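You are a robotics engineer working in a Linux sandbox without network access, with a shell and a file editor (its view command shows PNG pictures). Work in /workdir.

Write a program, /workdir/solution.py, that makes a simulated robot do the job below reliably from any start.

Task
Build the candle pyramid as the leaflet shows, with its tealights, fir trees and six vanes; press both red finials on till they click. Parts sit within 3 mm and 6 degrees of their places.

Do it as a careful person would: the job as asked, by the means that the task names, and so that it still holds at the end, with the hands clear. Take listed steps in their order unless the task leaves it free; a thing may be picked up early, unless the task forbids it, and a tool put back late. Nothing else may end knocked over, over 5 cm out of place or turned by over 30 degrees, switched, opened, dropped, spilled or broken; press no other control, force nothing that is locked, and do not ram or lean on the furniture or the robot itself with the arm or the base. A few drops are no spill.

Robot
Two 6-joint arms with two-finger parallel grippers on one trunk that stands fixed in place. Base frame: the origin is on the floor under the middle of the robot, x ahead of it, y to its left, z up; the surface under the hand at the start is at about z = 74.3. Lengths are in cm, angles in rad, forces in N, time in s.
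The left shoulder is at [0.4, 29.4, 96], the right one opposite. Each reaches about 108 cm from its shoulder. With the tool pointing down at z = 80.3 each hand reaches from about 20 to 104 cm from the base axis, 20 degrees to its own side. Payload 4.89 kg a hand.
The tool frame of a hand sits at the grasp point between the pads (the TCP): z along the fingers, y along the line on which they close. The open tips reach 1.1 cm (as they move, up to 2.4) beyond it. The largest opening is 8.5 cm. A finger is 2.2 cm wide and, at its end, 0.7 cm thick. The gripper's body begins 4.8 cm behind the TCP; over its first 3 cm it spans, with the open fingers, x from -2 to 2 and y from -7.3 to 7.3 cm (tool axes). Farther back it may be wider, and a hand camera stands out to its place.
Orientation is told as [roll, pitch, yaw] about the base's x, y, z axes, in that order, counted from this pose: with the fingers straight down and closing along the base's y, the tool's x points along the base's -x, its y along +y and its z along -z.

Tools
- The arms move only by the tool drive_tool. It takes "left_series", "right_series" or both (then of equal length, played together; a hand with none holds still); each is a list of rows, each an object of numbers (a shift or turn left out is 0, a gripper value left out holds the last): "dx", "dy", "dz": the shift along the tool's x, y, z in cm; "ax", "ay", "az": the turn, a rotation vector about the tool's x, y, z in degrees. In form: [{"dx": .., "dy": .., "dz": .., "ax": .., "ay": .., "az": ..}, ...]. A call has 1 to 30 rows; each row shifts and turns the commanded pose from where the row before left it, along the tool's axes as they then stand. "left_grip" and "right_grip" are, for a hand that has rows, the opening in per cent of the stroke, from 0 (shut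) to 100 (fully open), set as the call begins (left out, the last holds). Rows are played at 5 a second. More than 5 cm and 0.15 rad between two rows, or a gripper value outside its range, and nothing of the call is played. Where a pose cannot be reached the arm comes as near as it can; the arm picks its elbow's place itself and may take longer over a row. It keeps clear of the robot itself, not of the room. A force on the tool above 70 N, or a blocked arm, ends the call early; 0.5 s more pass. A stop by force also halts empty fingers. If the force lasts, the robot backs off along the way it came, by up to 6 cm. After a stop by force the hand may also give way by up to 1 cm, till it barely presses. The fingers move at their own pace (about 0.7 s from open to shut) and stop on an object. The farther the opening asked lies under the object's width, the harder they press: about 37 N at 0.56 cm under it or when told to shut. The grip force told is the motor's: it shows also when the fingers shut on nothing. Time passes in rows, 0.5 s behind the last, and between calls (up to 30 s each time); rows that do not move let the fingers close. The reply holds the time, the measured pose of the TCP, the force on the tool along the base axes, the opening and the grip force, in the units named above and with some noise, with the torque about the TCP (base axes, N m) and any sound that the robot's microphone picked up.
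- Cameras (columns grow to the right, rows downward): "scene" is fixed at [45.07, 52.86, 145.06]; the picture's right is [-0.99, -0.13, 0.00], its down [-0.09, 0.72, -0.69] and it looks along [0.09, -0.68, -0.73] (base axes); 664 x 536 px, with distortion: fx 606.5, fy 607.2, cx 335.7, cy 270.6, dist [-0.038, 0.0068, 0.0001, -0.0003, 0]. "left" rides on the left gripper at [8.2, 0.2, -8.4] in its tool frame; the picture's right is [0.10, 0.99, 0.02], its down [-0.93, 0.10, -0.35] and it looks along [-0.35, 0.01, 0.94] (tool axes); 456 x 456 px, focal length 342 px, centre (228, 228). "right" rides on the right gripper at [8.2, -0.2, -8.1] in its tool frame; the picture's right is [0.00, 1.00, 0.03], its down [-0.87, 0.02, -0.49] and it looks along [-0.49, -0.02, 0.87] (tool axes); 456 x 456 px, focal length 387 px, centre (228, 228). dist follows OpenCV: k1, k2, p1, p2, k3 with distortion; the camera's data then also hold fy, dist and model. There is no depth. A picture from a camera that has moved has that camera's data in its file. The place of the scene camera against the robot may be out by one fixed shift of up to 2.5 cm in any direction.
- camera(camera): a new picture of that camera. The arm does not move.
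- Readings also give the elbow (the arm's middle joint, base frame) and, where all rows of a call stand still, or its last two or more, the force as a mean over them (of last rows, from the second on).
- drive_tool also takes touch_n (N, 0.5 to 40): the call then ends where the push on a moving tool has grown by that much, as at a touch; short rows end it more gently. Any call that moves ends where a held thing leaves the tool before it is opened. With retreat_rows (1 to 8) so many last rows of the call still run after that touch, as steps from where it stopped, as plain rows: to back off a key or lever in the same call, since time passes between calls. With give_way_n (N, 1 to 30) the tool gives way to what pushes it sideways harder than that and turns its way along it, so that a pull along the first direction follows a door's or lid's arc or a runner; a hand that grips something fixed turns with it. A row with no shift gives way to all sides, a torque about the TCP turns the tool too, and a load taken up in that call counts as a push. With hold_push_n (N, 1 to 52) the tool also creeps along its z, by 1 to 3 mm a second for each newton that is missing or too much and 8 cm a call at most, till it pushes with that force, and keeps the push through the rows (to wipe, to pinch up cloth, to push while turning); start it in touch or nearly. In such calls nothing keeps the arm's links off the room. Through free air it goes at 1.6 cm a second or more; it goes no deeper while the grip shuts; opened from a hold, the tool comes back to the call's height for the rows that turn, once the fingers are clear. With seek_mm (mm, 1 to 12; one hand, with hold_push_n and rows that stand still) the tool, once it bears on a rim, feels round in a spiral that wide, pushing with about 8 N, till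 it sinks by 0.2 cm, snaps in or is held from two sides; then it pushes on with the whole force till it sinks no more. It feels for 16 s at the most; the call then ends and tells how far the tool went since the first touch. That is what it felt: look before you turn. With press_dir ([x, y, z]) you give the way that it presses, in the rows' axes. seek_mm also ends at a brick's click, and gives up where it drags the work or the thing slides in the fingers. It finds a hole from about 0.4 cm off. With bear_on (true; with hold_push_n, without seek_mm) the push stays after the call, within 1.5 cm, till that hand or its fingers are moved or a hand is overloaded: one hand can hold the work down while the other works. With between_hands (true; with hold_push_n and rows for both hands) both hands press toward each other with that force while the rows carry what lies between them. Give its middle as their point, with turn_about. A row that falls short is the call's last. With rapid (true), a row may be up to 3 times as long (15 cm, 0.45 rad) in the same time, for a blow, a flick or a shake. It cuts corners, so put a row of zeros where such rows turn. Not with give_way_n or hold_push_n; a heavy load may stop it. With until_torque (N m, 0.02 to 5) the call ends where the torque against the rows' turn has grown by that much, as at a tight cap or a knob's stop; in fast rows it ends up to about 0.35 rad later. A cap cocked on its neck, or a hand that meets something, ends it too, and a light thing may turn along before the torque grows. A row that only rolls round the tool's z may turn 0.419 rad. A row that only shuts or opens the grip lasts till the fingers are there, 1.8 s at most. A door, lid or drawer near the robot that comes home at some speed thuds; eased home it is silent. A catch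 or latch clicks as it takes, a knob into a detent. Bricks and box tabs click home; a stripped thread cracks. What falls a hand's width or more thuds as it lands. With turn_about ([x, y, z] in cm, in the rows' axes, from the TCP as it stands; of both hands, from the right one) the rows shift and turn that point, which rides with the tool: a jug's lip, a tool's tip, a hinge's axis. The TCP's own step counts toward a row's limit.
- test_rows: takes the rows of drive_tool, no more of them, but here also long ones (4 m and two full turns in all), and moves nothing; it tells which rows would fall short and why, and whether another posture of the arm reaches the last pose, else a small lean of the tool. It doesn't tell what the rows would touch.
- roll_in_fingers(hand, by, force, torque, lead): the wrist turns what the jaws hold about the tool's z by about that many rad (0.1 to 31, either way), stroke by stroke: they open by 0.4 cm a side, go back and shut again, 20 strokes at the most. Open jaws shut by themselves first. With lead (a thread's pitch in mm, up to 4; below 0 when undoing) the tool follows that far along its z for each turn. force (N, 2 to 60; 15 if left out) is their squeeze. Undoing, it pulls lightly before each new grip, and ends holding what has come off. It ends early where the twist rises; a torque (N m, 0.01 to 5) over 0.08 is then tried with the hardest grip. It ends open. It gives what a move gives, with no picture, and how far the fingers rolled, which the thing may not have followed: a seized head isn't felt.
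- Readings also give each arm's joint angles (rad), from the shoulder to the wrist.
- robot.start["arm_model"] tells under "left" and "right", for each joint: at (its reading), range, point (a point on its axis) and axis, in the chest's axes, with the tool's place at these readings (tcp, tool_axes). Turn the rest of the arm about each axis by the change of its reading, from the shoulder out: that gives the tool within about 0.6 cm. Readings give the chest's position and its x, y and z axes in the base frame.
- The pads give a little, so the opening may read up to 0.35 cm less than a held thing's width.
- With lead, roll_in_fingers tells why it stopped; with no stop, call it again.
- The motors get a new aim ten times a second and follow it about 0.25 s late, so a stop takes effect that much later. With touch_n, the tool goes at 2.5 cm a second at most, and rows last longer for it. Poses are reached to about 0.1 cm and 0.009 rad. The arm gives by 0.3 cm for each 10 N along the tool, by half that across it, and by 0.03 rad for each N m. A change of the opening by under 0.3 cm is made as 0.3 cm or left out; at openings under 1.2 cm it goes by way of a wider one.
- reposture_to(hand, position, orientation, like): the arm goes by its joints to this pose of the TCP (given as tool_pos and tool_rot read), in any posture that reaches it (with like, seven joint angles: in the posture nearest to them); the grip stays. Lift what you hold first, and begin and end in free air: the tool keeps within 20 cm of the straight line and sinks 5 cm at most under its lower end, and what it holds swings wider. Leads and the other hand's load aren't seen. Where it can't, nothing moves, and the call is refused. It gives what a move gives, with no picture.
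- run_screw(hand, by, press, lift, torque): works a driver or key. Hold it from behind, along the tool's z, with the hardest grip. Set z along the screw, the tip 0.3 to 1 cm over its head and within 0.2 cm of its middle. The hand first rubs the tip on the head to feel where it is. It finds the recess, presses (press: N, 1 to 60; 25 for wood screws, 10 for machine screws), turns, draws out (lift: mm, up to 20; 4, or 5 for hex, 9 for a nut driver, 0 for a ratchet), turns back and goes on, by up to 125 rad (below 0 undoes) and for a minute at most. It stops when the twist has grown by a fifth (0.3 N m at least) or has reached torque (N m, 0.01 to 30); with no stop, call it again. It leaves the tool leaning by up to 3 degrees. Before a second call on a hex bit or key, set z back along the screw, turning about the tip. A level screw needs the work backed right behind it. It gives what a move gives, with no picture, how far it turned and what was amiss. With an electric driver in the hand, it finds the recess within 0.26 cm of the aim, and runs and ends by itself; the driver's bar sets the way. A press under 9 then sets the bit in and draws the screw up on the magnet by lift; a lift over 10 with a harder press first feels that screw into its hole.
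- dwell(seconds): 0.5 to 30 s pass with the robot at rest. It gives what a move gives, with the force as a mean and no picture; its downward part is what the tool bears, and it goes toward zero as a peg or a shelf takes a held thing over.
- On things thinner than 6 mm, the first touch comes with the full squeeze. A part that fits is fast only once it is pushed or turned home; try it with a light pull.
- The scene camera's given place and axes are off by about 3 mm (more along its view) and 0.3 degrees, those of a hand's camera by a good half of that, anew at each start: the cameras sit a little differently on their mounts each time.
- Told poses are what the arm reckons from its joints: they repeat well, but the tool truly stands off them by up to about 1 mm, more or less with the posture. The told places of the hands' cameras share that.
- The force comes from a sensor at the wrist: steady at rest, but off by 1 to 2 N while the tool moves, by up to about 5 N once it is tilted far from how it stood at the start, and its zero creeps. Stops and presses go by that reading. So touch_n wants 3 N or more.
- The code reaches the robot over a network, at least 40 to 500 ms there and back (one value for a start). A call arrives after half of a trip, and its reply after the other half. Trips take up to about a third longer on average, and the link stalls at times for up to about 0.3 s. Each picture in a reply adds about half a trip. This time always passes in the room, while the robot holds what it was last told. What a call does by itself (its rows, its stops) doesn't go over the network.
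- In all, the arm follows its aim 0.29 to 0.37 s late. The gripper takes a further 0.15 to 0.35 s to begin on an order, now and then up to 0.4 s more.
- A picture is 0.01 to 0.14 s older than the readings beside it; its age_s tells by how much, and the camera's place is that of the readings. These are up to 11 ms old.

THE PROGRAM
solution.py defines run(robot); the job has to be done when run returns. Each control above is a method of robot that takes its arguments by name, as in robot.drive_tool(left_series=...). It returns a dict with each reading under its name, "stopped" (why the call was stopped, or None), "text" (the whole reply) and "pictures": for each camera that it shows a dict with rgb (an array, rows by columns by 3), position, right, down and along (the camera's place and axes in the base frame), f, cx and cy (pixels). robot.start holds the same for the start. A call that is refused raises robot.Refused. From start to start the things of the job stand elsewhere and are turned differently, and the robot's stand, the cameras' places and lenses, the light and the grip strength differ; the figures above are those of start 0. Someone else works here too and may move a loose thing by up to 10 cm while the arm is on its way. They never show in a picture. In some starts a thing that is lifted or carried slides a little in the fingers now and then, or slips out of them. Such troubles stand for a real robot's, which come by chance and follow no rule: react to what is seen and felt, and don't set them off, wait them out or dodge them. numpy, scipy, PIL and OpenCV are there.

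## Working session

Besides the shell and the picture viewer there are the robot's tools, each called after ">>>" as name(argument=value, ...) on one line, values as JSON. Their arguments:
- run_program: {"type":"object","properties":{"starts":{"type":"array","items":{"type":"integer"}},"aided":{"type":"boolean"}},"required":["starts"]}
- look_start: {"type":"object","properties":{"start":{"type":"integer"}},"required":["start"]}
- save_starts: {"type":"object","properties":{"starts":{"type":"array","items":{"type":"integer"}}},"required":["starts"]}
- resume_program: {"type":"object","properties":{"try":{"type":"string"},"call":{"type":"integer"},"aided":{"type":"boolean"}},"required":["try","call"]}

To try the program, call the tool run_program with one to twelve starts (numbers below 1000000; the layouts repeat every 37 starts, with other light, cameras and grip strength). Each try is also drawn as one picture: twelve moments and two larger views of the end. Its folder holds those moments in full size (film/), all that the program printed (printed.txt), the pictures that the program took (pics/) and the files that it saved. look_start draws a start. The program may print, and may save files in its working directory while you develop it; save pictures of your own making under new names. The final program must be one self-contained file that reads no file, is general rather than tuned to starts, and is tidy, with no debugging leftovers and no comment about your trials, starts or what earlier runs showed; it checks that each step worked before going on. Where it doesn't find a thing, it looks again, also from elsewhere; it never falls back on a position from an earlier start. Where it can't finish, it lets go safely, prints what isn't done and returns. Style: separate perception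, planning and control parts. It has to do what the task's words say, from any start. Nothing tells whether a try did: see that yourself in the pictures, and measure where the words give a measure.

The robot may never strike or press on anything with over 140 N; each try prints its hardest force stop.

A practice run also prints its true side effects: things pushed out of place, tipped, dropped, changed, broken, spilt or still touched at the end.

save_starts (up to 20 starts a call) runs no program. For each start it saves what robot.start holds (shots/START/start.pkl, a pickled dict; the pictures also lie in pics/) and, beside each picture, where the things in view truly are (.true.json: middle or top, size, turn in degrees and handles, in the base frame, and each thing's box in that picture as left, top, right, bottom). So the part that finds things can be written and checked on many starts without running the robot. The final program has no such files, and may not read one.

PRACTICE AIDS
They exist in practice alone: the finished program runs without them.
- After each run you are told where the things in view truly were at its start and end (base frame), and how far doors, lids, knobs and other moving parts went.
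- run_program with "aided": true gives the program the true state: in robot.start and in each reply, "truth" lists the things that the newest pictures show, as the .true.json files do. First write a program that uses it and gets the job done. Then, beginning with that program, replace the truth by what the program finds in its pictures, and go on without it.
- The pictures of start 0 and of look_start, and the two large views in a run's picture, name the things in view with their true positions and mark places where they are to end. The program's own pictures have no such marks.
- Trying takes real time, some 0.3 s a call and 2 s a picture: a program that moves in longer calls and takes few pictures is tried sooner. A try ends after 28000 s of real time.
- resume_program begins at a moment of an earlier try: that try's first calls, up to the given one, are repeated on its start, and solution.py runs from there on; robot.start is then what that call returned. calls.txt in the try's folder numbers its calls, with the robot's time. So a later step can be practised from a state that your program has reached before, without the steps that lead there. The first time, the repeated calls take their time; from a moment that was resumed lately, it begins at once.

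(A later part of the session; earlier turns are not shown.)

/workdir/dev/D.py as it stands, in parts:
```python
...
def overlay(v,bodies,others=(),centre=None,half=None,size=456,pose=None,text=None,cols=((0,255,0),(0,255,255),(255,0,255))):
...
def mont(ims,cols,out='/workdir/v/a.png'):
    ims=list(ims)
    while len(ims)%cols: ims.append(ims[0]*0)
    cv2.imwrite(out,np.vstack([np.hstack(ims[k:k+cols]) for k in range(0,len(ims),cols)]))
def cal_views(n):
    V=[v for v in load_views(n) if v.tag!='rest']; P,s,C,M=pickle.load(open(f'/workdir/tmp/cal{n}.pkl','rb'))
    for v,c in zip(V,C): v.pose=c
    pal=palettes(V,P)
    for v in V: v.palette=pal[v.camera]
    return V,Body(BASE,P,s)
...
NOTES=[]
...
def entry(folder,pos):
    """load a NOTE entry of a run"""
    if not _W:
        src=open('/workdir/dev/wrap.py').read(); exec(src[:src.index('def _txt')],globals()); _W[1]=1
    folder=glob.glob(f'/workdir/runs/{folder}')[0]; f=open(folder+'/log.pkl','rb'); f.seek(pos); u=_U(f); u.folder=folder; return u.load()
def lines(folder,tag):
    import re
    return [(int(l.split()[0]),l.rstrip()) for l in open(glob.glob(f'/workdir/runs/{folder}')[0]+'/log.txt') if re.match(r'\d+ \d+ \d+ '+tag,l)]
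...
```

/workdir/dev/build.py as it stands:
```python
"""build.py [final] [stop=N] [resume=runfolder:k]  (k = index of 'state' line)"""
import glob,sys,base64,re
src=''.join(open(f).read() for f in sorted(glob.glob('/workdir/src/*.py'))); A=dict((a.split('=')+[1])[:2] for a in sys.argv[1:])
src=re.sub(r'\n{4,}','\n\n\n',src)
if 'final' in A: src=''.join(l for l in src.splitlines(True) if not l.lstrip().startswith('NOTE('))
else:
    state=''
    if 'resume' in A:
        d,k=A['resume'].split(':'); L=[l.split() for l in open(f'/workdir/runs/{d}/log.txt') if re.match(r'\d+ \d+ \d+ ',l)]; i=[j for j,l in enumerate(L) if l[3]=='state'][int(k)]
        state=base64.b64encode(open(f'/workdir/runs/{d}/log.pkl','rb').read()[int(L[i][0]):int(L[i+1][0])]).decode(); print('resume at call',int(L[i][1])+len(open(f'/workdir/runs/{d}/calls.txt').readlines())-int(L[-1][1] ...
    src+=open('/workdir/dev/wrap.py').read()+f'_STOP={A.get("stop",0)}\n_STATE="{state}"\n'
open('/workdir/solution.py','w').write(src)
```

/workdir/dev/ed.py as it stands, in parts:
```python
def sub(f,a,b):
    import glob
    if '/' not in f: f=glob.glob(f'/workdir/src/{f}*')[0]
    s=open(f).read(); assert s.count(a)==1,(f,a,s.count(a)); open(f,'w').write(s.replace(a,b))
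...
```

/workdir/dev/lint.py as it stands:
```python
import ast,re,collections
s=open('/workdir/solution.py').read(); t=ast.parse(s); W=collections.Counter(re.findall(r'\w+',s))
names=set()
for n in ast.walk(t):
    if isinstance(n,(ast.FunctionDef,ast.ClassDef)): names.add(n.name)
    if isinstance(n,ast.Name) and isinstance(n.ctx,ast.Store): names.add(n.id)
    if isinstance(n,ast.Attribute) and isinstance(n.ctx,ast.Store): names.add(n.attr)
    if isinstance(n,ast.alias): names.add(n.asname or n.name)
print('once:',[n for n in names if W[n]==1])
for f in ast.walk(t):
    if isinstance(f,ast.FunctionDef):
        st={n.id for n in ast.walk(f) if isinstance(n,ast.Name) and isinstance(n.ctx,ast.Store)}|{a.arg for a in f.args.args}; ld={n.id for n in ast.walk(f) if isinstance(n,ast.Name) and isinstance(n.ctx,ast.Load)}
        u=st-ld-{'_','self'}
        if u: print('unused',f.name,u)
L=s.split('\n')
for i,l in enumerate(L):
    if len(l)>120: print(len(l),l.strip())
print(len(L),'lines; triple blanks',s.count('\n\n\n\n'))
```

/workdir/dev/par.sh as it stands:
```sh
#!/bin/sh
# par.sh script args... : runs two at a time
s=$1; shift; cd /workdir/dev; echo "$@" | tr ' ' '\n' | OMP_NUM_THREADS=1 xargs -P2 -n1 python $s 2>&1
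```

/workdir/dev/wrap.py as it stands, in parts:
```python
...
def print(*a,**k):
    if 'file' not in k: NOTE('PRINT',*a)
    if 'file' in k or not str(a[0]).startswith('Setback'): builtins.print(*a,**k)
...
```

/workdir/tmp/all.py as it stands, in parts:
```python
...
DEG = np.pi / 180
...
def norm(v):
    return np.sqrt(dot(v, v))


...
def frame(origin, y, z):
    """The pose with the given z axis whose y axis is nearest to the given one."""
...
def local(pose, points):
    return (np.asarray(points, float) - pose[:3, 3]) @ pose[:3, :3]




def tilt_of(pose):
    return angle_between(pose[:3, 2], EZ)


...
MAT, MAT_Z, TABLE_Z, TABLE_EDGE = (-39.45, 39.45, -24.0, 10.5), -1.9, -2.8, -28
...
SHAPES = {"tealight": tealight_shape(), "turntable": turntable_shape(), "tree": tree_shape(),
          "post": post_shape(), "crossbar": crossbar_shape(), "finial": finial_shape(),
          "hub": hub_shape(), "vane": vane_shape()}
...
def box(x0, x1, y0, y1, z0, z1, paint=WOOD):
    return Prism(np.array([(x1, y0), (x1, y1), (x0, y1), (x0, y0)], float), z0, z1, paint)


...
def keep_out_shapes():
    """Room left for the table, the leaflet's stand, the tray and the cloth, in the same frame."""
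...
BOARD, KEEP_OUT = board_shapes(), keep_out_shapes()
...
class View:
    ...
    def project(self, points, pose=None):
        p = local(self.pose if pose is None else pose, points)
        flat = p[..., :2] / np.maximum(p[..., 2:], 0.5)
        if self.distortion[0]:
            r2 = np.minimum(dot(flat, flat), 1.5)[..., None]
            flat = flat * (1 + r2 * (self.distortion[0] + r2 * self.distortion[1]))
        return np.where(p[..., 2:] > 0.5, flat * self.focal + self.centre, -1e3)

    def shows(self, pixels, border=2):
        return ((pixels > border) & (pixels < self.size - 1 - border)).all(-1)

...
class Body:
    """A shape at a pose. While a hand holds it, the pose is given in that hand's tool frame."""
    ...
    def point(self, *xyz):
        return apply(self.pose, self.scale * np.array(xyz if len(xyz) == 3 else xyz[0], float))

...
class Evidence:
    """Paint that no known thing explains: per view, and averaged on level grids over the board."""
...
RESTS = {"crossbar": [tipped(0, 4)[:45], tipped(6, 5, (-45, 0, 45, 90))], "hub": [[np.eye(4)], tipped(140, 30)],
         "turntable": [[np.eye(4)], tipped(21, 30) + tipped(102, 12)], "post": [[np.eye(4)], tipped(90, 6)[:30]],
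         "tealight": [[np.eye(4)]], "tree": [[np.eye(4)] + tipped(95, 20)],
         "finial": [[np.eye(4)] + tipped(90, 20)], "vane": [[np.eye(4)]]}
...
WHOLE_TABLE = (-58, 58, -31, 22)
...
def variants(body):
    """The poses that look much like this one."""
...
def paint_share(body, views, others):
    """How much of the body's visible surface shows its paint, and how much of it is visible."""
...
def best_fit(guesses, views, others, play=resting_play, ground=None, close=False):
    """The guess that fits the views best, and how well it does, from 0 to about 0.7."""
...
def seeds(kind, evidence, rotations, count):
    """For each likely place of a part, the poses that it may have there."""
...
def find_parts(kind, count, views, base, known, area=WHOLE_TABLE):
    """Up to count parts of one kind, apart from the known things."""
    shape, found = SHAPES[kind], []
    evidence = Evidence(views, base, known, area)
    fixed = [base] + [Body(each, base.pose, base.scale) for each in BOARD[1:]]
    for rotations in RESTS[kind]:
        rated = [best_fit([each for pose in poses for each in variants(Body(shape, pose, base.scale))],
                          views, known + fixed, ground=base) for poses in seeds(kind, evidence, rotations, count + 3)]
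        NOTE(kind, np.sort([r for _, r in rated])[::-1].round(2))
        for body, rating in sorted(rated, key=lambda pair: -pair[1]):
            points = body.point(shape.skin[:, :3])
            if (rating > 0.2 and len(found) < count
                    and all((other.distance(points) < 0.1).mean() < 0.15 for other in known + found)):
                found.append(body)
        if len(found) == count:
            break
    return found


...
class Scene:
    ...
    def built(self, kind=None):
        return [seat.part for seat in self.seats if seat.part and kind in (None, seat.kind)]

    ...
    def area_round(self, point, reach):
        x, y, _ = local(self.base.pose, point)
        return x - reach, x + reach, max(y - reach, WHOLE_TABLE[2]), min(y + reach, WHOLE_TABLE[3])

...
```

```bash
cd /workdir && sed -n 75,174p src/20_models.py; cat dev/t_find.py; sed -n 1,80p dev/D.py; cat dev/e.py | head -20; cat dev/ed.py
```

```text
    return Shape([Lathe([(0, 0), (3.555, 0), (3.555, HUB_DISC), (0.844, HUB_DISC), (0.844, 3.54),
                         (0.51, 3.96), (0, 3.96)], BROWN)], holes + [round_hole(np.zeros(3), 0.38, -1)])


def blade_half_width(x):
    return 0.58 + 0.242 * x


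def vane_shape():
    half = np.array([(7.298, 0.327), (7.1, 0.9), (6.621, 1.667), (6.36, 1.923), (5.95, 2.02), (0.45, 0.69)])
    return Shape([Prism(rectangle(0.733, 0.548), 0, BLOCK_TOP, RED),
                  Prism(rectangle(0.458, 0.222), -TENON, 0, WOOD),
                  Prism(np.vstack([half, half[::-1] * [1, -1]]), -0.12, 0.12, WOOD, BLADE)], spacing=0.15)


BASE = base_shape()
SHAPES = {"tealight": tealight_shape(), "turntable": turntable_shape(), "tree": tree_shape(),
          "post": post_shape(), "crossbar": crossbar_shape(), "finial": finial_shape(),
          "hub": hub_shape(), "vane": vane_shape()}
KINDS = {shape: kind for kind, shape in SHAPES.items()}
COUNTS = {"tealight": 4, "turntable": 1, "tree": 3, "post": 2, "crossbar": 1, "finial": 2, "hub": 1, "vane": 6}

# In the leaflet's order: what carries each kind, its places there, and how far it slides in.
JOINTS = {"tealight": ("base", [shift(x, y, 0.09) for x, y in RING_CENTRES], 0.42),
          "turntable": ("base", [shift(0, 0, BEARING_TOP - BEARING_DEPTH)], BEARING_DEPTH),
          "tree": ("turntable", [shift(hole - TREE_PEG * EZ) for hole in TREE_HOLES], TREE_PEG),
          "post": ("base", [shift(side * POST_X, 0, -POST_PEG) for side in (1, -1)], POST_PEG),
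          "crossbar": ("base", [shift(0, 0, POST_SHOULDER - POST_PEG)], POST_TOP - POST_SHOULDER),
          "finial": ("post", [shift(0, 0, POST_SHOULDER + BAR_HEIGHT)], POST_TOP - POST_SHOULDER - BAR_HEIGHT),
          "hub": ("turntable", [shift(0, 0, SPINDLE_TOP - HUB_BORE)], HUB_BORE),
          "vane": ("hub", SLOTS, TENON)}
RIDERS = {"turntable": "tree", "hub": "vane"}


def box(x0, x1, y0, y1, z0, z1, paint=WOOD):
    return Prism(np.array([(x1, y0), (x1, y1), (x0, y1), (x0, y0)], float), z0, z1, paint)


def board_shapes():
    """The kit's board with its holders, in the frame of the base plate that is fixed to it."""
    holders = [(x, y, 1.16, 0.96, 1.37) for x in (16.89, 28.95) for y in (-3.75, -11.27, -18.8)]
    holders += [(x, -7.23, 1.06, 1.06, 0.91) for x in (-17.87, -23.65, -29.44)]
    holders += [(x, 3.88, 1.35, 1.35, 1.37) for x in (-29.44, -35.24)] + [(-20.75, 3.88, 1.5, 1.5, 1.55)]
    holders += [(x, -20.07, 0.48, 2.0, 0.74) for x in (-5.79, 5.79)]
    return ([Shape([box(*MAT, TABLE_Z, MAT_Z, FELT)], spacing=2.0)]
            + [Shape([box(x - a, x + a, y - b, y + b, MAT_Z, MAT_Z + h)]) for x, y, a, b, h in holders])


def keep_out_shapes():
    """Room left for the table, the leaflet's stand, the tray and the cloth, in the same frame."""
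    leaflet = Prism(np.array([(22, TABLE_Z), (60, TABLE_Z), (60, 30), (33, 30)], float), -30, 30, WOOD,
                    frame(np.zeros(3), EZ, EX))
    return [Shape([solid], spacing=5.0) for solid in (
        box(-70, 70, -29.5, 60, TABLE_Z - 4, TABLE_Z), leaflet, box(32, 62, 17, 50, TABLE_Z, 0),
        box(43, 62, 0, 15, TABLE_Z, 1.5))]


BOARD, KEEP_OUT = board_shapes(), keep_out_shapes()
UNSURVEYED = [Shape([box(-48, right, -28, 16, TABLE_Z, top)], spacing=5.0) for right, top in ((-10, 20), (50, 5))]
TRUNK = Shape([box(-30, 16, -70, 70, 0, 81)], spacing=10.0)


def ground_height(x, y, inset=0.0):
    """The height of base plate, board or table at a place in the base plate's frame."""
    return np.select([np.max([abs(x) - 11.8, abs(y) - 7.9, 0.7 * (abs(x) + abs(y) - 17.8)], 0) < -inset,
                      np.max([abs(x) - MAT[1], MAT[2] - y, y - MAT[3]], 0) < -inset], [0, MAT_Z], TABLE_Z)


def tip_reach(opening):
    """How far the finger tips stand beyond the TCP; the linkage swings them out as they close."""
    return np.sqrt(5.715 ** 2 - (opening / 2 - 0.57) ** 2) - 3.28


@lru_cache(maxsize=None)
def finger_shape(opening):
    tip, gap = tip_reach(opening), opening / 2
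    solids = []
    for half_x, y0, y1, z0, z1 in ((1.1, gap, gap + 0.7, tip - 3.75, tip),
                                   (0.8, gap + 0.7, gap + 1.4, tip - 4.5, tip - 0.6),
                                   (1.9, gap, gap + 3.3, tip - 7.5, tip - 4.0),
                                   (2.0, 0, 7.2, -10, -4.8), (4.0, 0, 4.2, -28, -8)):
        solids += [box(-half_x, half_x, y0, y1, z0, z1, BLACK), box(-half_x, half_x, -y1, -y0, z0, z1, BLACK)]
    return Shape(solids, spacing=2.0)


@lru_cache(maxsize=None)
def hand_spheres(opening):
    """Spheres (x, y, z, radius) that fill the gripper and its camera, in the tool frame."""
    tip, gap = tip_reach(opening), opening / 2
    finger = [(x, gap + 0.35, tip - back, 0.35)
              for x in (-0.75, -0.25, 0.25, 0.75) for back in (0.35, 0.95, 1.7, 2.5, 3.4)]
    finger += [(0, gap + 0.75, tip - back, 0.72) for back in (1.25, 2.3, 3.4)]
    finger += [(x, gap + 0.8, tip - 4.7, 0.8) for x in (-1.1, 1.1)]
    knuckle, elbow = np.array([gap + 2.2, tip - 5.3]), np.array([5.3 + 0.23 * gap, -6.6 - 0.5 * gap])
    finger += [(x, *(knuckle + k * (elbow - knuckle)), 1.1) for x in (-0.6, 0.6) for k in (0, 0.35, 0.7, 1)]
    finger += [(0, 1.2, -6.7, 2.0), (0, 2.5, -8.5, 2.1)]
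    body = [(0, 0, z, 4.2) for z in (-12, -15, -18, -21, -24, -27)]
    body += [(-5, 0, -9.4, 1.9), (-5, 0, -11.5, 1.9), (8.2, 0, -9.9, 2.3), (5.6, 0, -11.2, 1.5)]
    return np.vstack([finger, np.array(finger) * [1, -1, 1, 1], body])

from D import *
for n in map(int,sys.argv[1:]):
    V,b=cal_views(n); known=[]; res=[]; NOTES.clear()
    for kind in RESTS:
        f=find_parts(kind,COUNTS[kind],V,b,known); known+=f; res+=[(kind,x.pose) for x in f]
    print(n,len(known),' '.join(f'{k[:4]} {r[COUNTS[k]-1]:.2f}/{r[COUNTS[k]] if len(r)>COUNTS[k] else 0:.2f}' for k,r in NOTES)); pickle.dump(res,open(f'/workdir/tmp/found{n}.pkl','wb'))
    for t in truth(n):
        k=TRUEKINDS.get(t['name']); c=[x for (kk,_),x in zip(res,known) if kk==k]
        if not c: continue
        x=min(c,key=lambda x:norm(x.middle-t['centre'])); e=x.middle-t['centre']; dt=tilt_of(x.pose)/DEG-t.get('tilt',0)
        if norm(e)>.3 or abs(dt)>4: print('     ',k,e.round(2),round(dt),t.get('tilt',0))
"""dev helpers: loads all src files into one namespace"""
import glob,pickle,json,time,sys,os
_src=''.join(open(f).read() for f in sorted(glob.glob('/workdir/src/*.py')))
open(f'/workdir/tmp/all.py','w').write(_src)
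exec(compile(_src,'/workdir/tmp/all.py','exec'))
np.set_printoptions(suppress=True,precision=3,linewidth=170)
SV=sorted(int(os.path.basename(f)[:-4]) for f in glob.glob('/workdir/data/sv/*.pkl'))
def load_views(n):
    d=pickle.load(open(f'/workdir/data/sv/{n}.pkl','rb')); out=[]
    for s,tag,pic,tools,op in d['log']:
        v=View(pic,told_pose(pic),s,tools,[Body(finger_shape(round(op[k],1)),tools[k]) for k in tools]); v.tag=tag; v.op=op; out.append(v)
    return out
def truth(n):
    T={}
    for f in glob.glob(f'/workdir/shots/{n%37}/pics/*.true.json'):
        j=json.load(open(f))
        for t in (j if isinstance(j,list) else j['things']): T[(t['name'],tuple(t['centre']))]=t
    return list(T.values())
def overlay(v,bodies,others=(),centre=None,half=None,size=456,pose=None,text=None,cols=((0,255,0),(0,255,255),(255,0,255))):
    if centre is None: c=v.size/2-.5; h=v.size.max()/2
    else: c=v.project(np.asarray(centre,float)); h=half*v.focal[0]/norm(centre-v.eye)
    k=size/2/h; M=np.array([[k,0,size/2-k*c[0]],[0,k,size/2-k*c[1]]])
    im=cv2.warpAffine(v.rgb[...,::-1],M,(size,size),flags=cv2.INTER_CUBIC)
    for i,b in enumerate(bodies):
        o=visible_outline(b,v,list(others)+list(bodies)); px=v.project(apply(b.parent(v)@b.pose,b.scale*o.points),pose)
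        for p in (px*k+M[:,2]).round().astype(int):
            if 0<=p[0]<size and 0<=p[1]<size: im[p[1]:p[1]+1+(k>2),p[0]:p[0]+1+(k>2)]=cols[i%len(cols)]
    if text: cv2.putText(im,text,(3,12),0,.42,(255,255,255),1)
    return im
def mont(ims,cols,out='/workdir/v/a.png'):
    ims=list(ims)
    while len(ims)%cols: ims.append(ims[0]*0)
    cv2.imwrite(out,np.vstack([np.hstack(ims[k:k+cols]) for k in range(0,len(ims),cols)]))
def cal_views(n):
    V=[v for v in load_views(n) if v.tag!='rest']; P,s,C,M=pickle.load(open(f'/workdir/tmp/cal{n}.pkl','rb'))
    for v,c in zip(V,C): v.pose=c
    pal=palettes(V,P)
    for v in V: v.palette=pal[v.camera]
    return V,Body(BASE,P,s)
def true_bodies(n,s):
    out=[]
    for t in truth(n):
        kind=next(k for k,w in (('tealight','tealight'),('turntable','turntable'),('tree','tree'),('post','post'),('crossbar','crossbar'),('hub','hub'),('finial','finial'),('vane','wooden vane'),(None,'')) if w in t['name'])
        if kind and t.get('tilt',0)<5:
            sh=SHAPES[kind]; out.append((kind,Body(sh,upright(t['centre'],t['yaw']*DEG)@shift(-s*sh.middle),s)))
    return out
def paramfit(make,p0,sig,obs,reaches=(3,2,1.5,1,1,.8)):
    """make(p)->Shape ; obs=[(view,pose,scale,others)] ; numeric fit of shape parameters"""
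    p=np.array(p0,float); sig=np.array(sig,float)
    for reach in reaches:
        sh=make(p); shs=[make(p+1e-4*e) for e in np.eye(len(p))]; H=np.diag(sig**-2.); g=-H@(p-p0); a=b=0
        for v,pose,s,others in obs:
            body=Body(sh,pose,s); o=visible_outline(body,v,others)
            if len(o.points)<4: continue
            m=EdgeMatch(body,o,v,v.pose,reach); J=[]
            for s2 in shs:
                q=s2.outline(local(pose,v.eye)/s).points; d=q[((o.points[:,None]-q)**2).sum(-1).argmin(1)]-o.points; d[norm(d)>2e-3]=0
                J.append(dot(s*d@pose[:3,:3].T,m.gradient)/1e-4)
            J=np.array(J).T; w=m.weights(reach); H+=(J.T*w*4)@J; g+=(J.T*w*4)@m.offset; a+=w.sum(); b+=m.share.sum()
        p+=np.linalg.solve(H,g)
    return p,a/(b+1)
NOTES=[]
def NOTE(*a): NOTES.append(a)
TRUEKINDS={'red tealight':'tealight','turntable with spindle':'turntable','green fir tree':'tree','turned post':'post','brown crossbar':'crossbar','slotted vane hub':'hub','wooden vane':'vane','red finial':'finial'}
_W={}
def entry(folder,pos):
    """load a NOTE entry of a run"""
    if not _W:
        src=open('/workdir/dev/wrap.py').read(); exec(src[:src.index('def _txt')],globals()); _W[1]=1
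    folder=glob.glob(f'/workdir/runs/{folder}')[0]; f=open(folder+'/log.pkl','rb'); f.seek(pos); u=_U(f); u.folder=folder; return u.load()
def lines(folder,tag):
    import re
    return [(int(l.split()[0]),l.rstrip()) for l in open(glob.glob(f'/workdir/runs/{folder}')[0]+'/log.txt') if re.match(r'\d+ \d+ \d+ '+tag,l)]
def tiles(e,half=4,size=300,raw=False,focus=None):
    if e[0]=='refit': V,B,O=e[2],[f for f,_ in e[4]],e[5]
    elif e[0]=='inspected': V,B,O=e[5],[e[7]],e[8]
    elif e[0]=='shown': V,B,O=e[3],[e[5]],[]
    elif e[0]=='checked': return [overlay(e[2],[] if raw else e[3].loose,size=size)]
    elif e[0]=='collected': return [overlay(v,[] if raw else e[3].loose,size=size) for v in e[2]]
    c=B[0].middle if focus is None else B[0].point(focus)
from ed import *
sub('40','''def tipped(degrees, step):
    return [turn(EZ * yaw * DEG) @ turn(EY * degrees * DEG) for yaw in range(0, 360, step)]
''','''def tipped(degrees, step, rolls=(0,)):
    return [turn(EZ * yaw * DEG) @ turn(EY * degrees * DEG) @ turn(EX * roll * DEG)
            for roll in rolls for yaw in range(0, 360, step)]
''')
sub('40','''RESTS = {"crossbar": [tipped(0, 4)[:45]], "hub"''','''RESTS = {"crossbar": [tipped(0, 4)[:45], tipped(6, 5, (-45, 0, 45, 90))], "hub"''')
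sub('40','itertools.product(rotations, (TABLE_Z, -2.35, MAT_Z, -1.2, -0.55, 0.1)):','itertools.product(rotations, (TABLE_Z, -2.35, MAT_Z, -1.2, -0.55, 0.1, 0.85, 1.6)):')
sub('80','''            self.collect([view for hand in rig.hands for view in self.overview(hand)], WHOLE_TABLE)
''','''            self.comb(kind)
''')
sub('80','''    def find_pyramid(self):''','''    def comb(self, kind):
        """Looks over the whole table for a part of a kind, and then more closely, patch by patch."""
        rig, scene = self.rig, self.scene
        self.collect([view for hand in rig.hands for view in self.overview(hand)], WHOLE_TABLE)
        for target in scene.base.point(lattice((0, -22, -44, 22, 44), (-17, 9), [MAT_Z])):
            if not scene.lying(kind):
                self.collect(self.look_down(rig.nearest(target), target), scene.area_round(target, 16))

def sub(f,a,b):
    import glob
    if '/' not in f: f=glob.glob(f'/workdir/src/{f}*')[0]
    s=open(f).read(); assert s.count(a)==1,(f,a,s.count(a)); open(f,'w').write(s.replace(a,b))
def redef(f,start,new):
    """replace the def/class that begins with `start` (incl. indentation) by new text"""
    import glob,re
    if '/' not in f: f=glob.glob(f'/workdir/src/{f}*')[0]
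    L=open(f).read().split('\n'); idx=[i for i,l in enumerate(L) if l.startswith(start)]; assert len(idx)==1,(start,idx)
    i=idx[0]; ind=len(start)-len(start.lstrip()); j=i+1
    while j<len(L) and (not L[j].strip() or len(L[j])-len(L[j].lstrip())>ind): j+=1
    while not L[j-1].strip(): j-=1
    open(f,'w').write('\n'.join(L[:i]+(new.strip('\n').split('\n') if new else [])+L[j:]))
```

```bash
cd /workdir/dev && cat > t.py <<'E'
from D import *
T=[]
for n in map(int,sys.argv[1:]):
    V,b=cal_views(n); ev=Evidence(V,b,[],WHOLE_TABLE); fixed=[b]+[Body(e,b.pose,b.scale) for e in BOARD[1:]]; kind='crossbar'
    R=[best_fit([e for p in poses for e in variants(Body(SHAPES[kind],p,b.scale))],V,fixed,ground=b) for poses in seeds(kind,ev,RESTS[kind][0],4)]
    R.sort(key=lambda p:-p[1])
    print(n,[(round(r,2),local(b.pose,x.middle).round(1),round(tilt_of(x.pose)/DEG)) for x,r in R])
    x=R[1][0]; vs=[v for v in V if v.shows(v.project(x.middle),-40)]; vs.sort(key=lambda v:norm(v.eye-x.middle)); print(len(vs),paint_share(x,vs[:5],fixed),paint_share(R[0][0],V,fixed))
    T+=[overlay(v,[x],size=330) for v in vs[:1]]
mont(T,4)
E
OMP_NUM_THREADS=1 python t.py 30 25 17 14
```

```text
30 [(np.float64(0.7), array([ -1.1, -21.2,  -0.6]), 1), (np.float64(0.45), array([ -9.7, -23.4,  -0.6]), 1), (np.float64(0.17), array([40.5, 19.7, -2.3]), 0), (np.float64(0.08), array([  9.5, -19.1,  -0.8]), 1)]
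8 (np.float64(0.9132040901763503), np.float64(4.331827358498189)) (np.float64(0.9899843701498945), np.float64(7.1499317949436225))
25 [(np.float64(0.68), array([ -0.7, -21.9,  -0.6]), 2), (np.float64(0.38), array([  6.9, -20.8,  -0.6]), 2), (np.float64(0.23), array([42.8, 19.7, -2.3]), 2), (np.float64(0.23), array([45.4, 19.6, -2.3]), 2)]
7 (np.float64(0.80898288566267), np.float64(5.015809163317594)) (np.float64(0.980276188429347), np.float64(7.92175428214187))
17 [(np.float64(0.66), array([  1.5, -19. ,  -0.6]), 2), (np.float64(0.36), array([  6.1, -18.7,  -0.5]), 2), (np.float64(0.25), array([  8.9, -18.5,  -0.6]), 2), (np.float64(0.19), array([43.3, 19.9, -2. ]), 1)]
8 (np.float64(0.8206134987700774), np.float64(4.9412521139772405)) (np.float64(0.9736398775480728), np.float64(6.652931567376631))
14 [(np.float64(0.67), array([  0.7, -20.7,  -0.6]), 2), (np.float64(0.28), array([ -8.1, -21.4,  -0.7]), 2), (np.float64(0.22), array([-10.7, -21.6,  -0.6]), 2), (np.float64(0.1), array([ 16.1, -19.6,  -0.8]), 1)]
7 (np.float64(0.7882797890827925), np.float64(3.9640973817341205)) (np.float64(0.977403905246489), np.float64(6.712811539993943))
```

View /workdir/v/a.png

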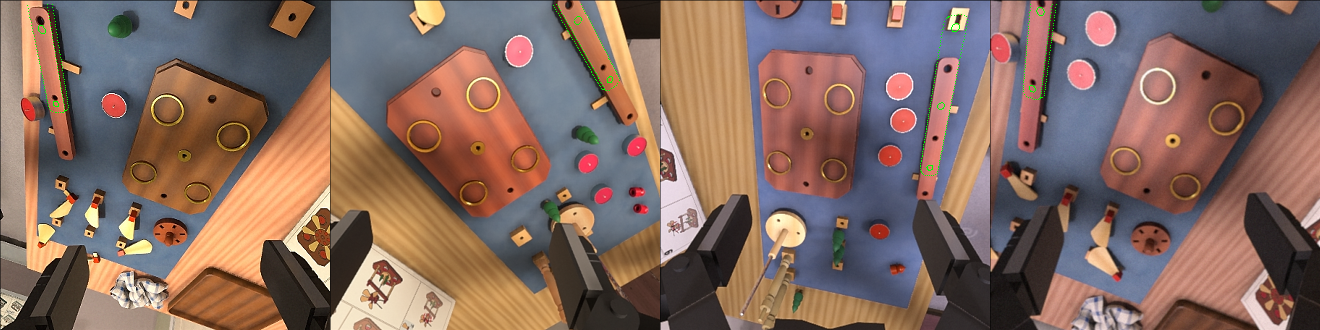

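```bash
cd /workdir/dev && cat > e.py <<'E'
from ed import *
sub('20','''def keep_out_shapes():
    """Room left for the table, the leaflet's stand, the tray and the cloth, in the same frame."""
''','''def keep_out_shapes():
    """Room left for the table, the leaflet's stand, the cloth and the tray, in the same frame."""
''')
sub('20','''leaflet, box(32, 62, 17, 50, TABLE_Z, 0),
        box(43, 62, 0, 15, TABLE_Z, 1.5))]''','''leaflet, box(43, 62, 0, 15, TABLE_Z, 1.5),
        box(32, 62, 17, 50, TABLE_Z, 0))]''')
sub('40','''    fixed = [base] + [Body(each, base.pose, base.scale) for each in BOARD[1:]]
''','''    fixed = [base] + [Body(each, base.pose, base.scale) for each in BOARD[1:]]
    tray = Body(KEEP_OUT[-1], base.pose, base.scale)
''')
sub('40','''for other in known + found)):''','''for other in [tray, *known, *found])):''')
E
python e.py; cat > t.py <<'E'
from D import *
for F,m,kind in (('030_start2',[57.9,-30,77.5],'crossbar'),('030_start19',[53.3,-6.3,79.9],'crossbar')):
    C=lines(F,'collected'); t0=int(lines(F,'PRINT Setback: DROP')[-1][1].split()[2]); C=[c for c in C if int(c[1].split()[2])>t0]; m=np.array(m)
    for c,area in zip(C,(0,1)):
        e=entry(F,c[0]); V,sc=e[2],e[3]; sc.loose=[p for p in sc.loose if p.kind!=kind]; t=time.time(); NOTES.clear()
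        f=find_parts(kind,1,V,sc.base,sc.loose+sc.built(),WHOLE_TABLE if area else sc.area_round(sc.base.point(4,0,0),15))
        print(F,NOTES,[(p.middle-m,local(sc.base.pose,p.middle),round(tilt_of(p.pose)/DEG)) for p in f],round(time.time()-t))
E
OMP_NUM_THREADS=1 python t.py
```

```text
030_start2 [('crossbar', array([0.17, 0.14, 0.05, 0.05])), ('crossbar', array([0.44, 0.21, 0.17, 0.02]))] [(array([ 0.02,  0.24, -0.15]), array([18.21, -0.45,  0.89]), 107)] 1
030_start2 [('crossbar', array([0.16, 0.13, 0.02, 0.01])), ('crossbar', array([0.25, 0.19, 0.13, 0.12]))] [] 3
030_start19 [('crossbar', array([0., 0., 0.])), ('crossbar', array([0.08, 0.05, 0.05, 0.  ]))] [] 1
030_start19 [('crossbar', array([0.31, 0.23, 0.23, 0.18])), ('crossbar', array([0.38, 0.36, 0.14, 0.12]))] [] 2
```

```bash
cd /workdir && sed -n 95,340p src/60_grasps.py
```

```text
    if kind == "turntable":
        return (lean(0.666, 5.5, {40: 0.5, 55: 0, 70: 1, 90: 3}, deeper=0.8)
                + lean(0.285, 17.2, {0: 3, 20: 3, 40: 4}, deeper=0.8))
    if kind == "tree":
        return (lean(1.147, 1.15, {25: 0.5, 35: 0, 45: 0.3, 55: 1})
                + with_narrow(lean(1.147, 1.0, {55: 4, 65: 3, 75: 3, 90: 4, 105: 5}, beyond=0.95)))
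    if kind == "post":
        return (lean(0.958, 11.7, {0: 0, 15: 0.3, 30: 0.6, 45: 1}) + lean(0.862, 7.5, {45: 1.5, 60: 1.5}, deeper=0.5)
                + lean(0.862, 7.5, {60: 3, 75: 3, 90: 4}, beyond=0.8))
    if kind == "crossbar":
        return [grasp for x, cost in ((3.5, 0), (5, 0.5), (6.5, 2), (2.5, 1.5))
                for grasp in lean(1.237, 0.1, {k: cost + abs(k) / 15 for k in (0, 20, -20, 40, -40)}, x=x)]
    if kind == "finial":
        return with_narrow(lean(0.92, 0.12, {0: 0, 30: 4, 50: 3, 60: 1, 70: 0, 80: 0.3, 90: 1, 105: 3}, beyond=0.75)
                           + lean(0.81, 1.3, {75: 9, 90: 8, 105: 9}, beyond=0.6))
    if kind == "hub":
        return lean(0.844, 1.6, {0: 0, 15: 0.5, 30: 1, 45: 2})
    return [grasp for degrees in (-20, 0, 20, 40, 60)
            for grasp in blade_pinches(scale, 6.1, 0, degrees, 1.1, abs(degrees - 10) / 20) if grasp.tool[2, 0] > 0]


def held_by_end(vane):
    """Whether a held vane has the fingers at the end of its blade, where they keep clear of the hub."""
    return inverse(vane.pose)[0, 3] > 5


def free_grasps(vane, opening):
    """The grasps on the end of a held vane that keep clear of the hand that holds it."""
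    taker, giver = hand_spheres(1.5), hand_spheres(round(opening + 1, 1))
    return [grasp for grasp in grasps_of("vane", vane.scale)
            if (sphere_gaps(apply(vane.pose @ grasp.tool, taker[:, :3]), taker[:, 3], giver[:, :3], giver[:, 3])
                > np.where(taker[:, 3] > 1, 2.0, 0.5)).all()]


def symmetries(kind):
    """The turns about its z axis that leave a part as it is."""
    return np.array([turn(EZ * angle * DEG) for angle in range(0, 360, {"vane": 360, "crossbar": 180}.get(kind, 15))])


def working_costs(hand, tools, width, gap, lift, scene, without=()):
    """The cost of working at each tool pose, backing off from it and lifting; inf if it can't be.

    The fingers stand at the width there, and wider by the gap.
    """
    kinematics = hand.kinematics
    stages = np.array([tools @ shift(0, 0, -back) for back in (0, 1.5, APPROACH)] + [shift(0, 0, lift) @ tools, tools])
    slack = kinematics.slack(stages).reshape(len(stages), -1).min(0)
    costs, reached = np.full(len(tools), np.inf), slack > 0.06
    if reached.any():
        opened, radii = kinematics.spheres(stages[:3, reached], width + gap)
        centres = np.vstack([opened, kinematics.spheres(stages[3:, reached], width)[0]])
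        room, floor = (clearances(bodies, centres, radii, 1.0).reshape(len(stages), reached.sum(), -1).min((0, 2))
                       for bodies in (scene.things(*without), scene.furniture()))
        _, pitch, roll, spin, _, _ = kinematics.solve(tools[reached]).T
        posture = 0.3 * spin ** 2 + roll ** 2 + 2 * np.maximum(pitch, 0) + 15 * np.maximum(0.35 - slack[reached], 0)
        elbow_room = sphere_gaps(centres[:reached.sum(), radii > 3], radii[radii > 3], *hand.neighbour).min(1)
        clear = (np.minimum(room, floor) > 0.03) & (elbow_room > 6)
        costs[reached] = np.where(clear, posture + 8 * (1 - room) ** 3, np.inf)
    return costs


def lift_of(kind):
    """How far above its seat a part is brought in."""
    return {"crossbar": 8.6}.get(kind, JOINTS[kind][2] + 1.2)


@dataclass
class Placing:
    """A seat, the tool pose there, and the angle by which the seat's carrier has to be turned first."""
    cost: float
    seat: Seat
    tool: np.ndarray
    turn: float


def best_placing(hand, kind, tool, width, scene, shunned=()):
    """The best way to put a part on a free seat with a grasp."""
    seats, options = scene.free_seats(kind), []
    carrier, step = seats[0].carrier, {"tree": 45, "vane": 15}.get(kind, 360)
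    home = carrier.pose
    for angle in wrap(np.arange(0, 360, step) * DEG):
        if options and min(option.cost for option in options) < TURNING_COST + abs(angle):
            continue
        scene.move(carrier, home @ turn(EZ * angle))
        tools = np.vstack([seat.pose @ symmetries(kind) @ tool for seat in seats])
        costs = working_costs(hand, tools, width, 0.9, lift_of(kind), scene) + shunning(tools, shunned)
        best = costs.argmin()
        options.append(Placing(costs[best] + bool(angle) * (TURNING_COST + abs(angle)),
                               seats[best * len(seats) // len(tools)], tools[best], angle))
    scene.move(carrier, home)
    return min(options, key=lambda option: option.cost)




@dataclass
class Pickup:
    cost: float
    part: Body
    hand: Hand
    grasp: Grasp
    tool: np.ndarray


def pickups(part, hands, grasps, scene, shunned=()):
    """For each hand and grasp the best way to close on the part, where there is one."""
    for hand, grasp in itertools.product(hands, grasps):
        tools = part.pose @ symmetries(part.kind) @ grasp.tool
        tools = tools[tools[:, 2, 2] < (-0.5 if part.kind == "vane" else 0.1)]
        if len(tools):
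            costs = grasp.cost + working_costs(hand, tools, grasp.width, grasp.gap, 4, scene, [part])
            costs += shunning(tools, shunned) + 0.04 * abs(tools[:, 1, 3] - hand.rest[1, 3])
            costs += (0 if part.kind == "vane" else 6) * abs(tools[:, 2, 1])
            if np.isfinite(costs.min()):
                yield Pickup(costs.min(), part, hand, grasp, tools[costs.argmin()])


def plan_pickup(parts, kind, hands, scene, shunned=()):
    """The best way to take up one of the parts, keeping off tool poses that failed before.

    A grasp that can't put the part in will do for moving it to where a better one is possible.
    """
    @lru_cache(maxsize=None)
    def afterwards(hand, grasp):
        if kind == "vane":
            choices = free_grasps(Body(SHAPES[kind], grasp.held, scene.base.scale), grasp.width)
            return REGRIP_COST / (1 + len(choices)) ** 2
        return min(best_placing(hand, kind, grasp.tool, grasp.width, scene).cost, REGRIP_COST)

    best, options = None, []
    for part in parts:
        grasps = vane_pickups(part) if kind == "vane" else grasps_of(kind, part.scale)
        options += pickups(part, hands, grasps, scene, shunned)
    for option in sorted(options, key=lambda each: each.cost):
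        if best and option.cost >= best.cost:
            break
        option.cost += afterwards(option.hand, option.grasp)
        best = min(best or option, option, key=lambda each: each.cost)
    if not best:
        raise Hemmed(f"no way to take up a {kind}") if parts else Setback(f"a {kind} is not to be found")
    return best


def plan_shove(part, hands, scene, shunned):
    """A hand and two poses between which its shut fingers push a part out to where there is more room."""
    skin, ways = part.shape.skin, heading(np.arange(0, 360, 15) * DEG)
    surface = part.point(skin[::len(skin) // 200 + 1, :3])
    moved = surface + np.linspace(0, SHOVE, 6)[:, None, None, None] * ways[:, None]
    room = clearances(scene.things(part), moved, 0.0).min(-1)
    jam = np.maximum(-np.minimum(room, scene.base.headroom(moved).min(-1)), 0)
    way_costs = 20 * (jam.max(0) - jam[0]) + scene.fall_cost(moved[-1].mean(1)) - 2 * room[-1]
    chance, count, options = np.random.default_rng(len(shunned)), 3000, []
    for hand in hands:
        picks, spots = chance.integers(len(ways), size=count), chance.choice(surface, count)
        swing = hand.kinematics.solve(tool_pose(part.middle, np.zeros(3)))[0, 0]
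        angles = chance.normal((swing, 0, 0, 0), (0, 0.5, 0.3, 1), (count, 4))
        starts = hand.kinematics.poses(np.c_[spots - 1.5 * ways[picks] - 0.5 * EZ, angles]) @ shift(0, 0, -tip_reach(0))
        strokes = np.array([shift((SHOVE + 0.6) / 3 * way) for way in ways])[picks]
        costs = (way_costs[picks] + 2 * abs(cross(spots - part.middle, ways[picks])[:, 2]) + spots[:, 2]
                 + shunning(starts, shunned) + 0.3 * working_costs(hand, starts, 0, 0, 0, scene))
        ends, open_rows = starts, np.isfinite(costs)
        for _ in range(3):
            ends = strokes @ ends
            costs[open_rows] += 0.1 * working_costs(hand, ends[open_rows], 0, 0, 0, scene, [part])
        best = costs.argmin()
        options.append((costs[best] + 0.04 * abs(part.middle[1] - hand.rest[1, 3]), hand, starts[best], ends[best]))
    cost, *shove = min(options, key=lambda option: option[0])
    if not np.isfinite(cost):
        raise Setback(f"no way to get at a {part.kind}")
    return shove


def plan_pressing(finial, hands, scene):
    """A grasp from above with which a finial that stands on its peg can be pressed home."""
    grasps = leaning_pinches(finial.scale, 0.92, 0.5, {0: 0, 20: 1, 40: 3})
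    best = min(pickups(finial, hands, grasps, scene), key=lambda option: option.cost, default=None)
    if not best:
        raise Setback("no way to press a finial")
    return best


def shunning(tools, shunned):
    """An extra cost for tool poses like those that failed before."""
    return sum(4 * np.exp(-norm((tools - pose)[:, :3, 3]) / 6 - ((tools - pose)[:, :3, :3] ** 2).sum((1, 2)))
               for pose in shunned)


def plan_handover(giver, taker, scene, shunned):
    """Where the giver shows its vane, and the grasp with which the taker gets it there."""
    vane, options = giver.load, []
    places = scene.base.point(lattice((-30, -20, 0, 20, 30), (-27, -20, -13, -5), (8, 14, 22, 36)))
    angles = DEG * lattice(range(-80, 21, 20), range(-60, 61, 20), range(-150, 151, 30))
    swings = taker.kinematics.solve([tool_pose(place, np.zeros(3)) for place in places])[:, 0]
    takes = taker.kinematics.poses(np.array([[*place, swing, *turns] for place, swing in zip(places, swings)
                                             for turns in angles]))
    takes = takes[np.minimum(*map(taker.kinematics.slack, (takes, takes @ shift(0, 0, -APPROACH)))) > 0.3]
    taking = taker.kinematics.travel(taker.pose, takes) + 1.5 * scene.fall_cost(takes[:, :3, 3] + 5 * takes[:, :3, 2])
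    for grasp in free_grasps(vane, giver.opening):
        gives = takes @ inverse(vane.pose @ grasp.tool)
        costs = (grasp.cost + best_placing(taker, "vane", grasp.tool, grasp.width, scene).cost
                 + shunning(gives, shunned) + giver.kinematics.travel(giver.pose, gives) + taking)
        costs[np.minimum(*map(giver.kinematics.slack, (gives, gives @ shift(0, 0, -APPROACH)))) < 0.15] = np.inf
        options += zip(costs, gives, takes, itertools.repeat(grasp))
    obstacles = scene.obstacles()

    def acceptable(k):
        arms = [hand.spheres([pose, pose @ shift(0, 0, -APPROACH)], 2.0)
                for hand, pose in zip((giver, taker), options[k][1:3])]
        return ((sphere_gaps(*arms[0], *arms[1])[:, arms[0][1] > 3] > 3).all()
                and all(clearances(obstacles, *arm, 5.0).min() > 4 for arm in arms))

    best = cheapest(np.array([option[0] for option in options]), acceptable, 1500)
    if best is None:
        raise Setback("no place to hand the vane over")
    return options[best][1], options[best][3]


def plan_turning(hand, rotor, angle, scene):
    """A grasp on a rotor's axis and the tool poses that turn it by the angle, or by a part of it.

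    The fingers close along a pair of the hub's slots, where the vanes leave them most room.
    """
    radius, height, gap = {"hub": (0.844, 2.8, 0.55), "turntable": (0.285, 17.5, 1.0)}[rotor.kind]
    starts = np.array([turn(EZ * degrees * DEG) for degrees in range(30, 360, 60)])
    for stroke in (angle, angle / 2, angle / 3):
        arc = np.array([turn(EZ * part) for part in np.linspace(0, stroke, int(abs(stroke) / 0.1) + 2)])
        options = []
        for grasp in leaning_pinches(rotor.scale, radius, height, {0: 0, 10: 1, 20: 2.5, 35: 5}, gap=gap):
            tools = rotor.pose @ starts[:, None] @ arc @ grasp.tool
            costs = sum(working_costs(hand, tools[:, k], grasp.width, grasp.gap, 0, scene, scene.riders(rotor))
                        for k in (0, len(arc) // 2, -1))
            costs[hand.kinematics.slack(tools).reshape(len(tools), -1).min(1) < 0.05] = np.inf
            options.append((grasp.cost + costs.min(), grasp, tools[costs.argmin()]))
        cost, grasp, tools = min(options, key=lambda option: option[0])
        if np.isfinite(cost):
            return grasp, tools
    raise Setback(f"no way to turn the {rotor.kind}")


def aligned(kind, pose, seat_pose):
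    """The pose in which a part sits on its seat, with the least turn from how it is now."""
    if kind in ("vane", "crossbar"):
        return max(seat_pose @ symmetries(kind), key=lambda option: dot(option[:3, 0], pose[:3, 0]))
    goal = turn_onto(pose[:3, 2], seat_pose[:3, 2]) @ pose
    goal[:3, 3] = seat_pose[:3, 3]
    return goal
```

```bash
cd /workdir && python dev/build.py final && python dev/lint.py; awk 'length>120' solution.py; wc -l solution.py; cd dev; (time ./par.sh dry2.py 4) 2>&1 | tail -8
```

```text
once: ['__getitem__']
2730 lines; triple blanks 0
2729 solution.py
4 built 20 sim 1293 cpu 99 turns 4 {}
   tiers [184, 0, 0] rows 1067

real	1m39.776s
user	1m38.380s
sys	0m1.354s
```

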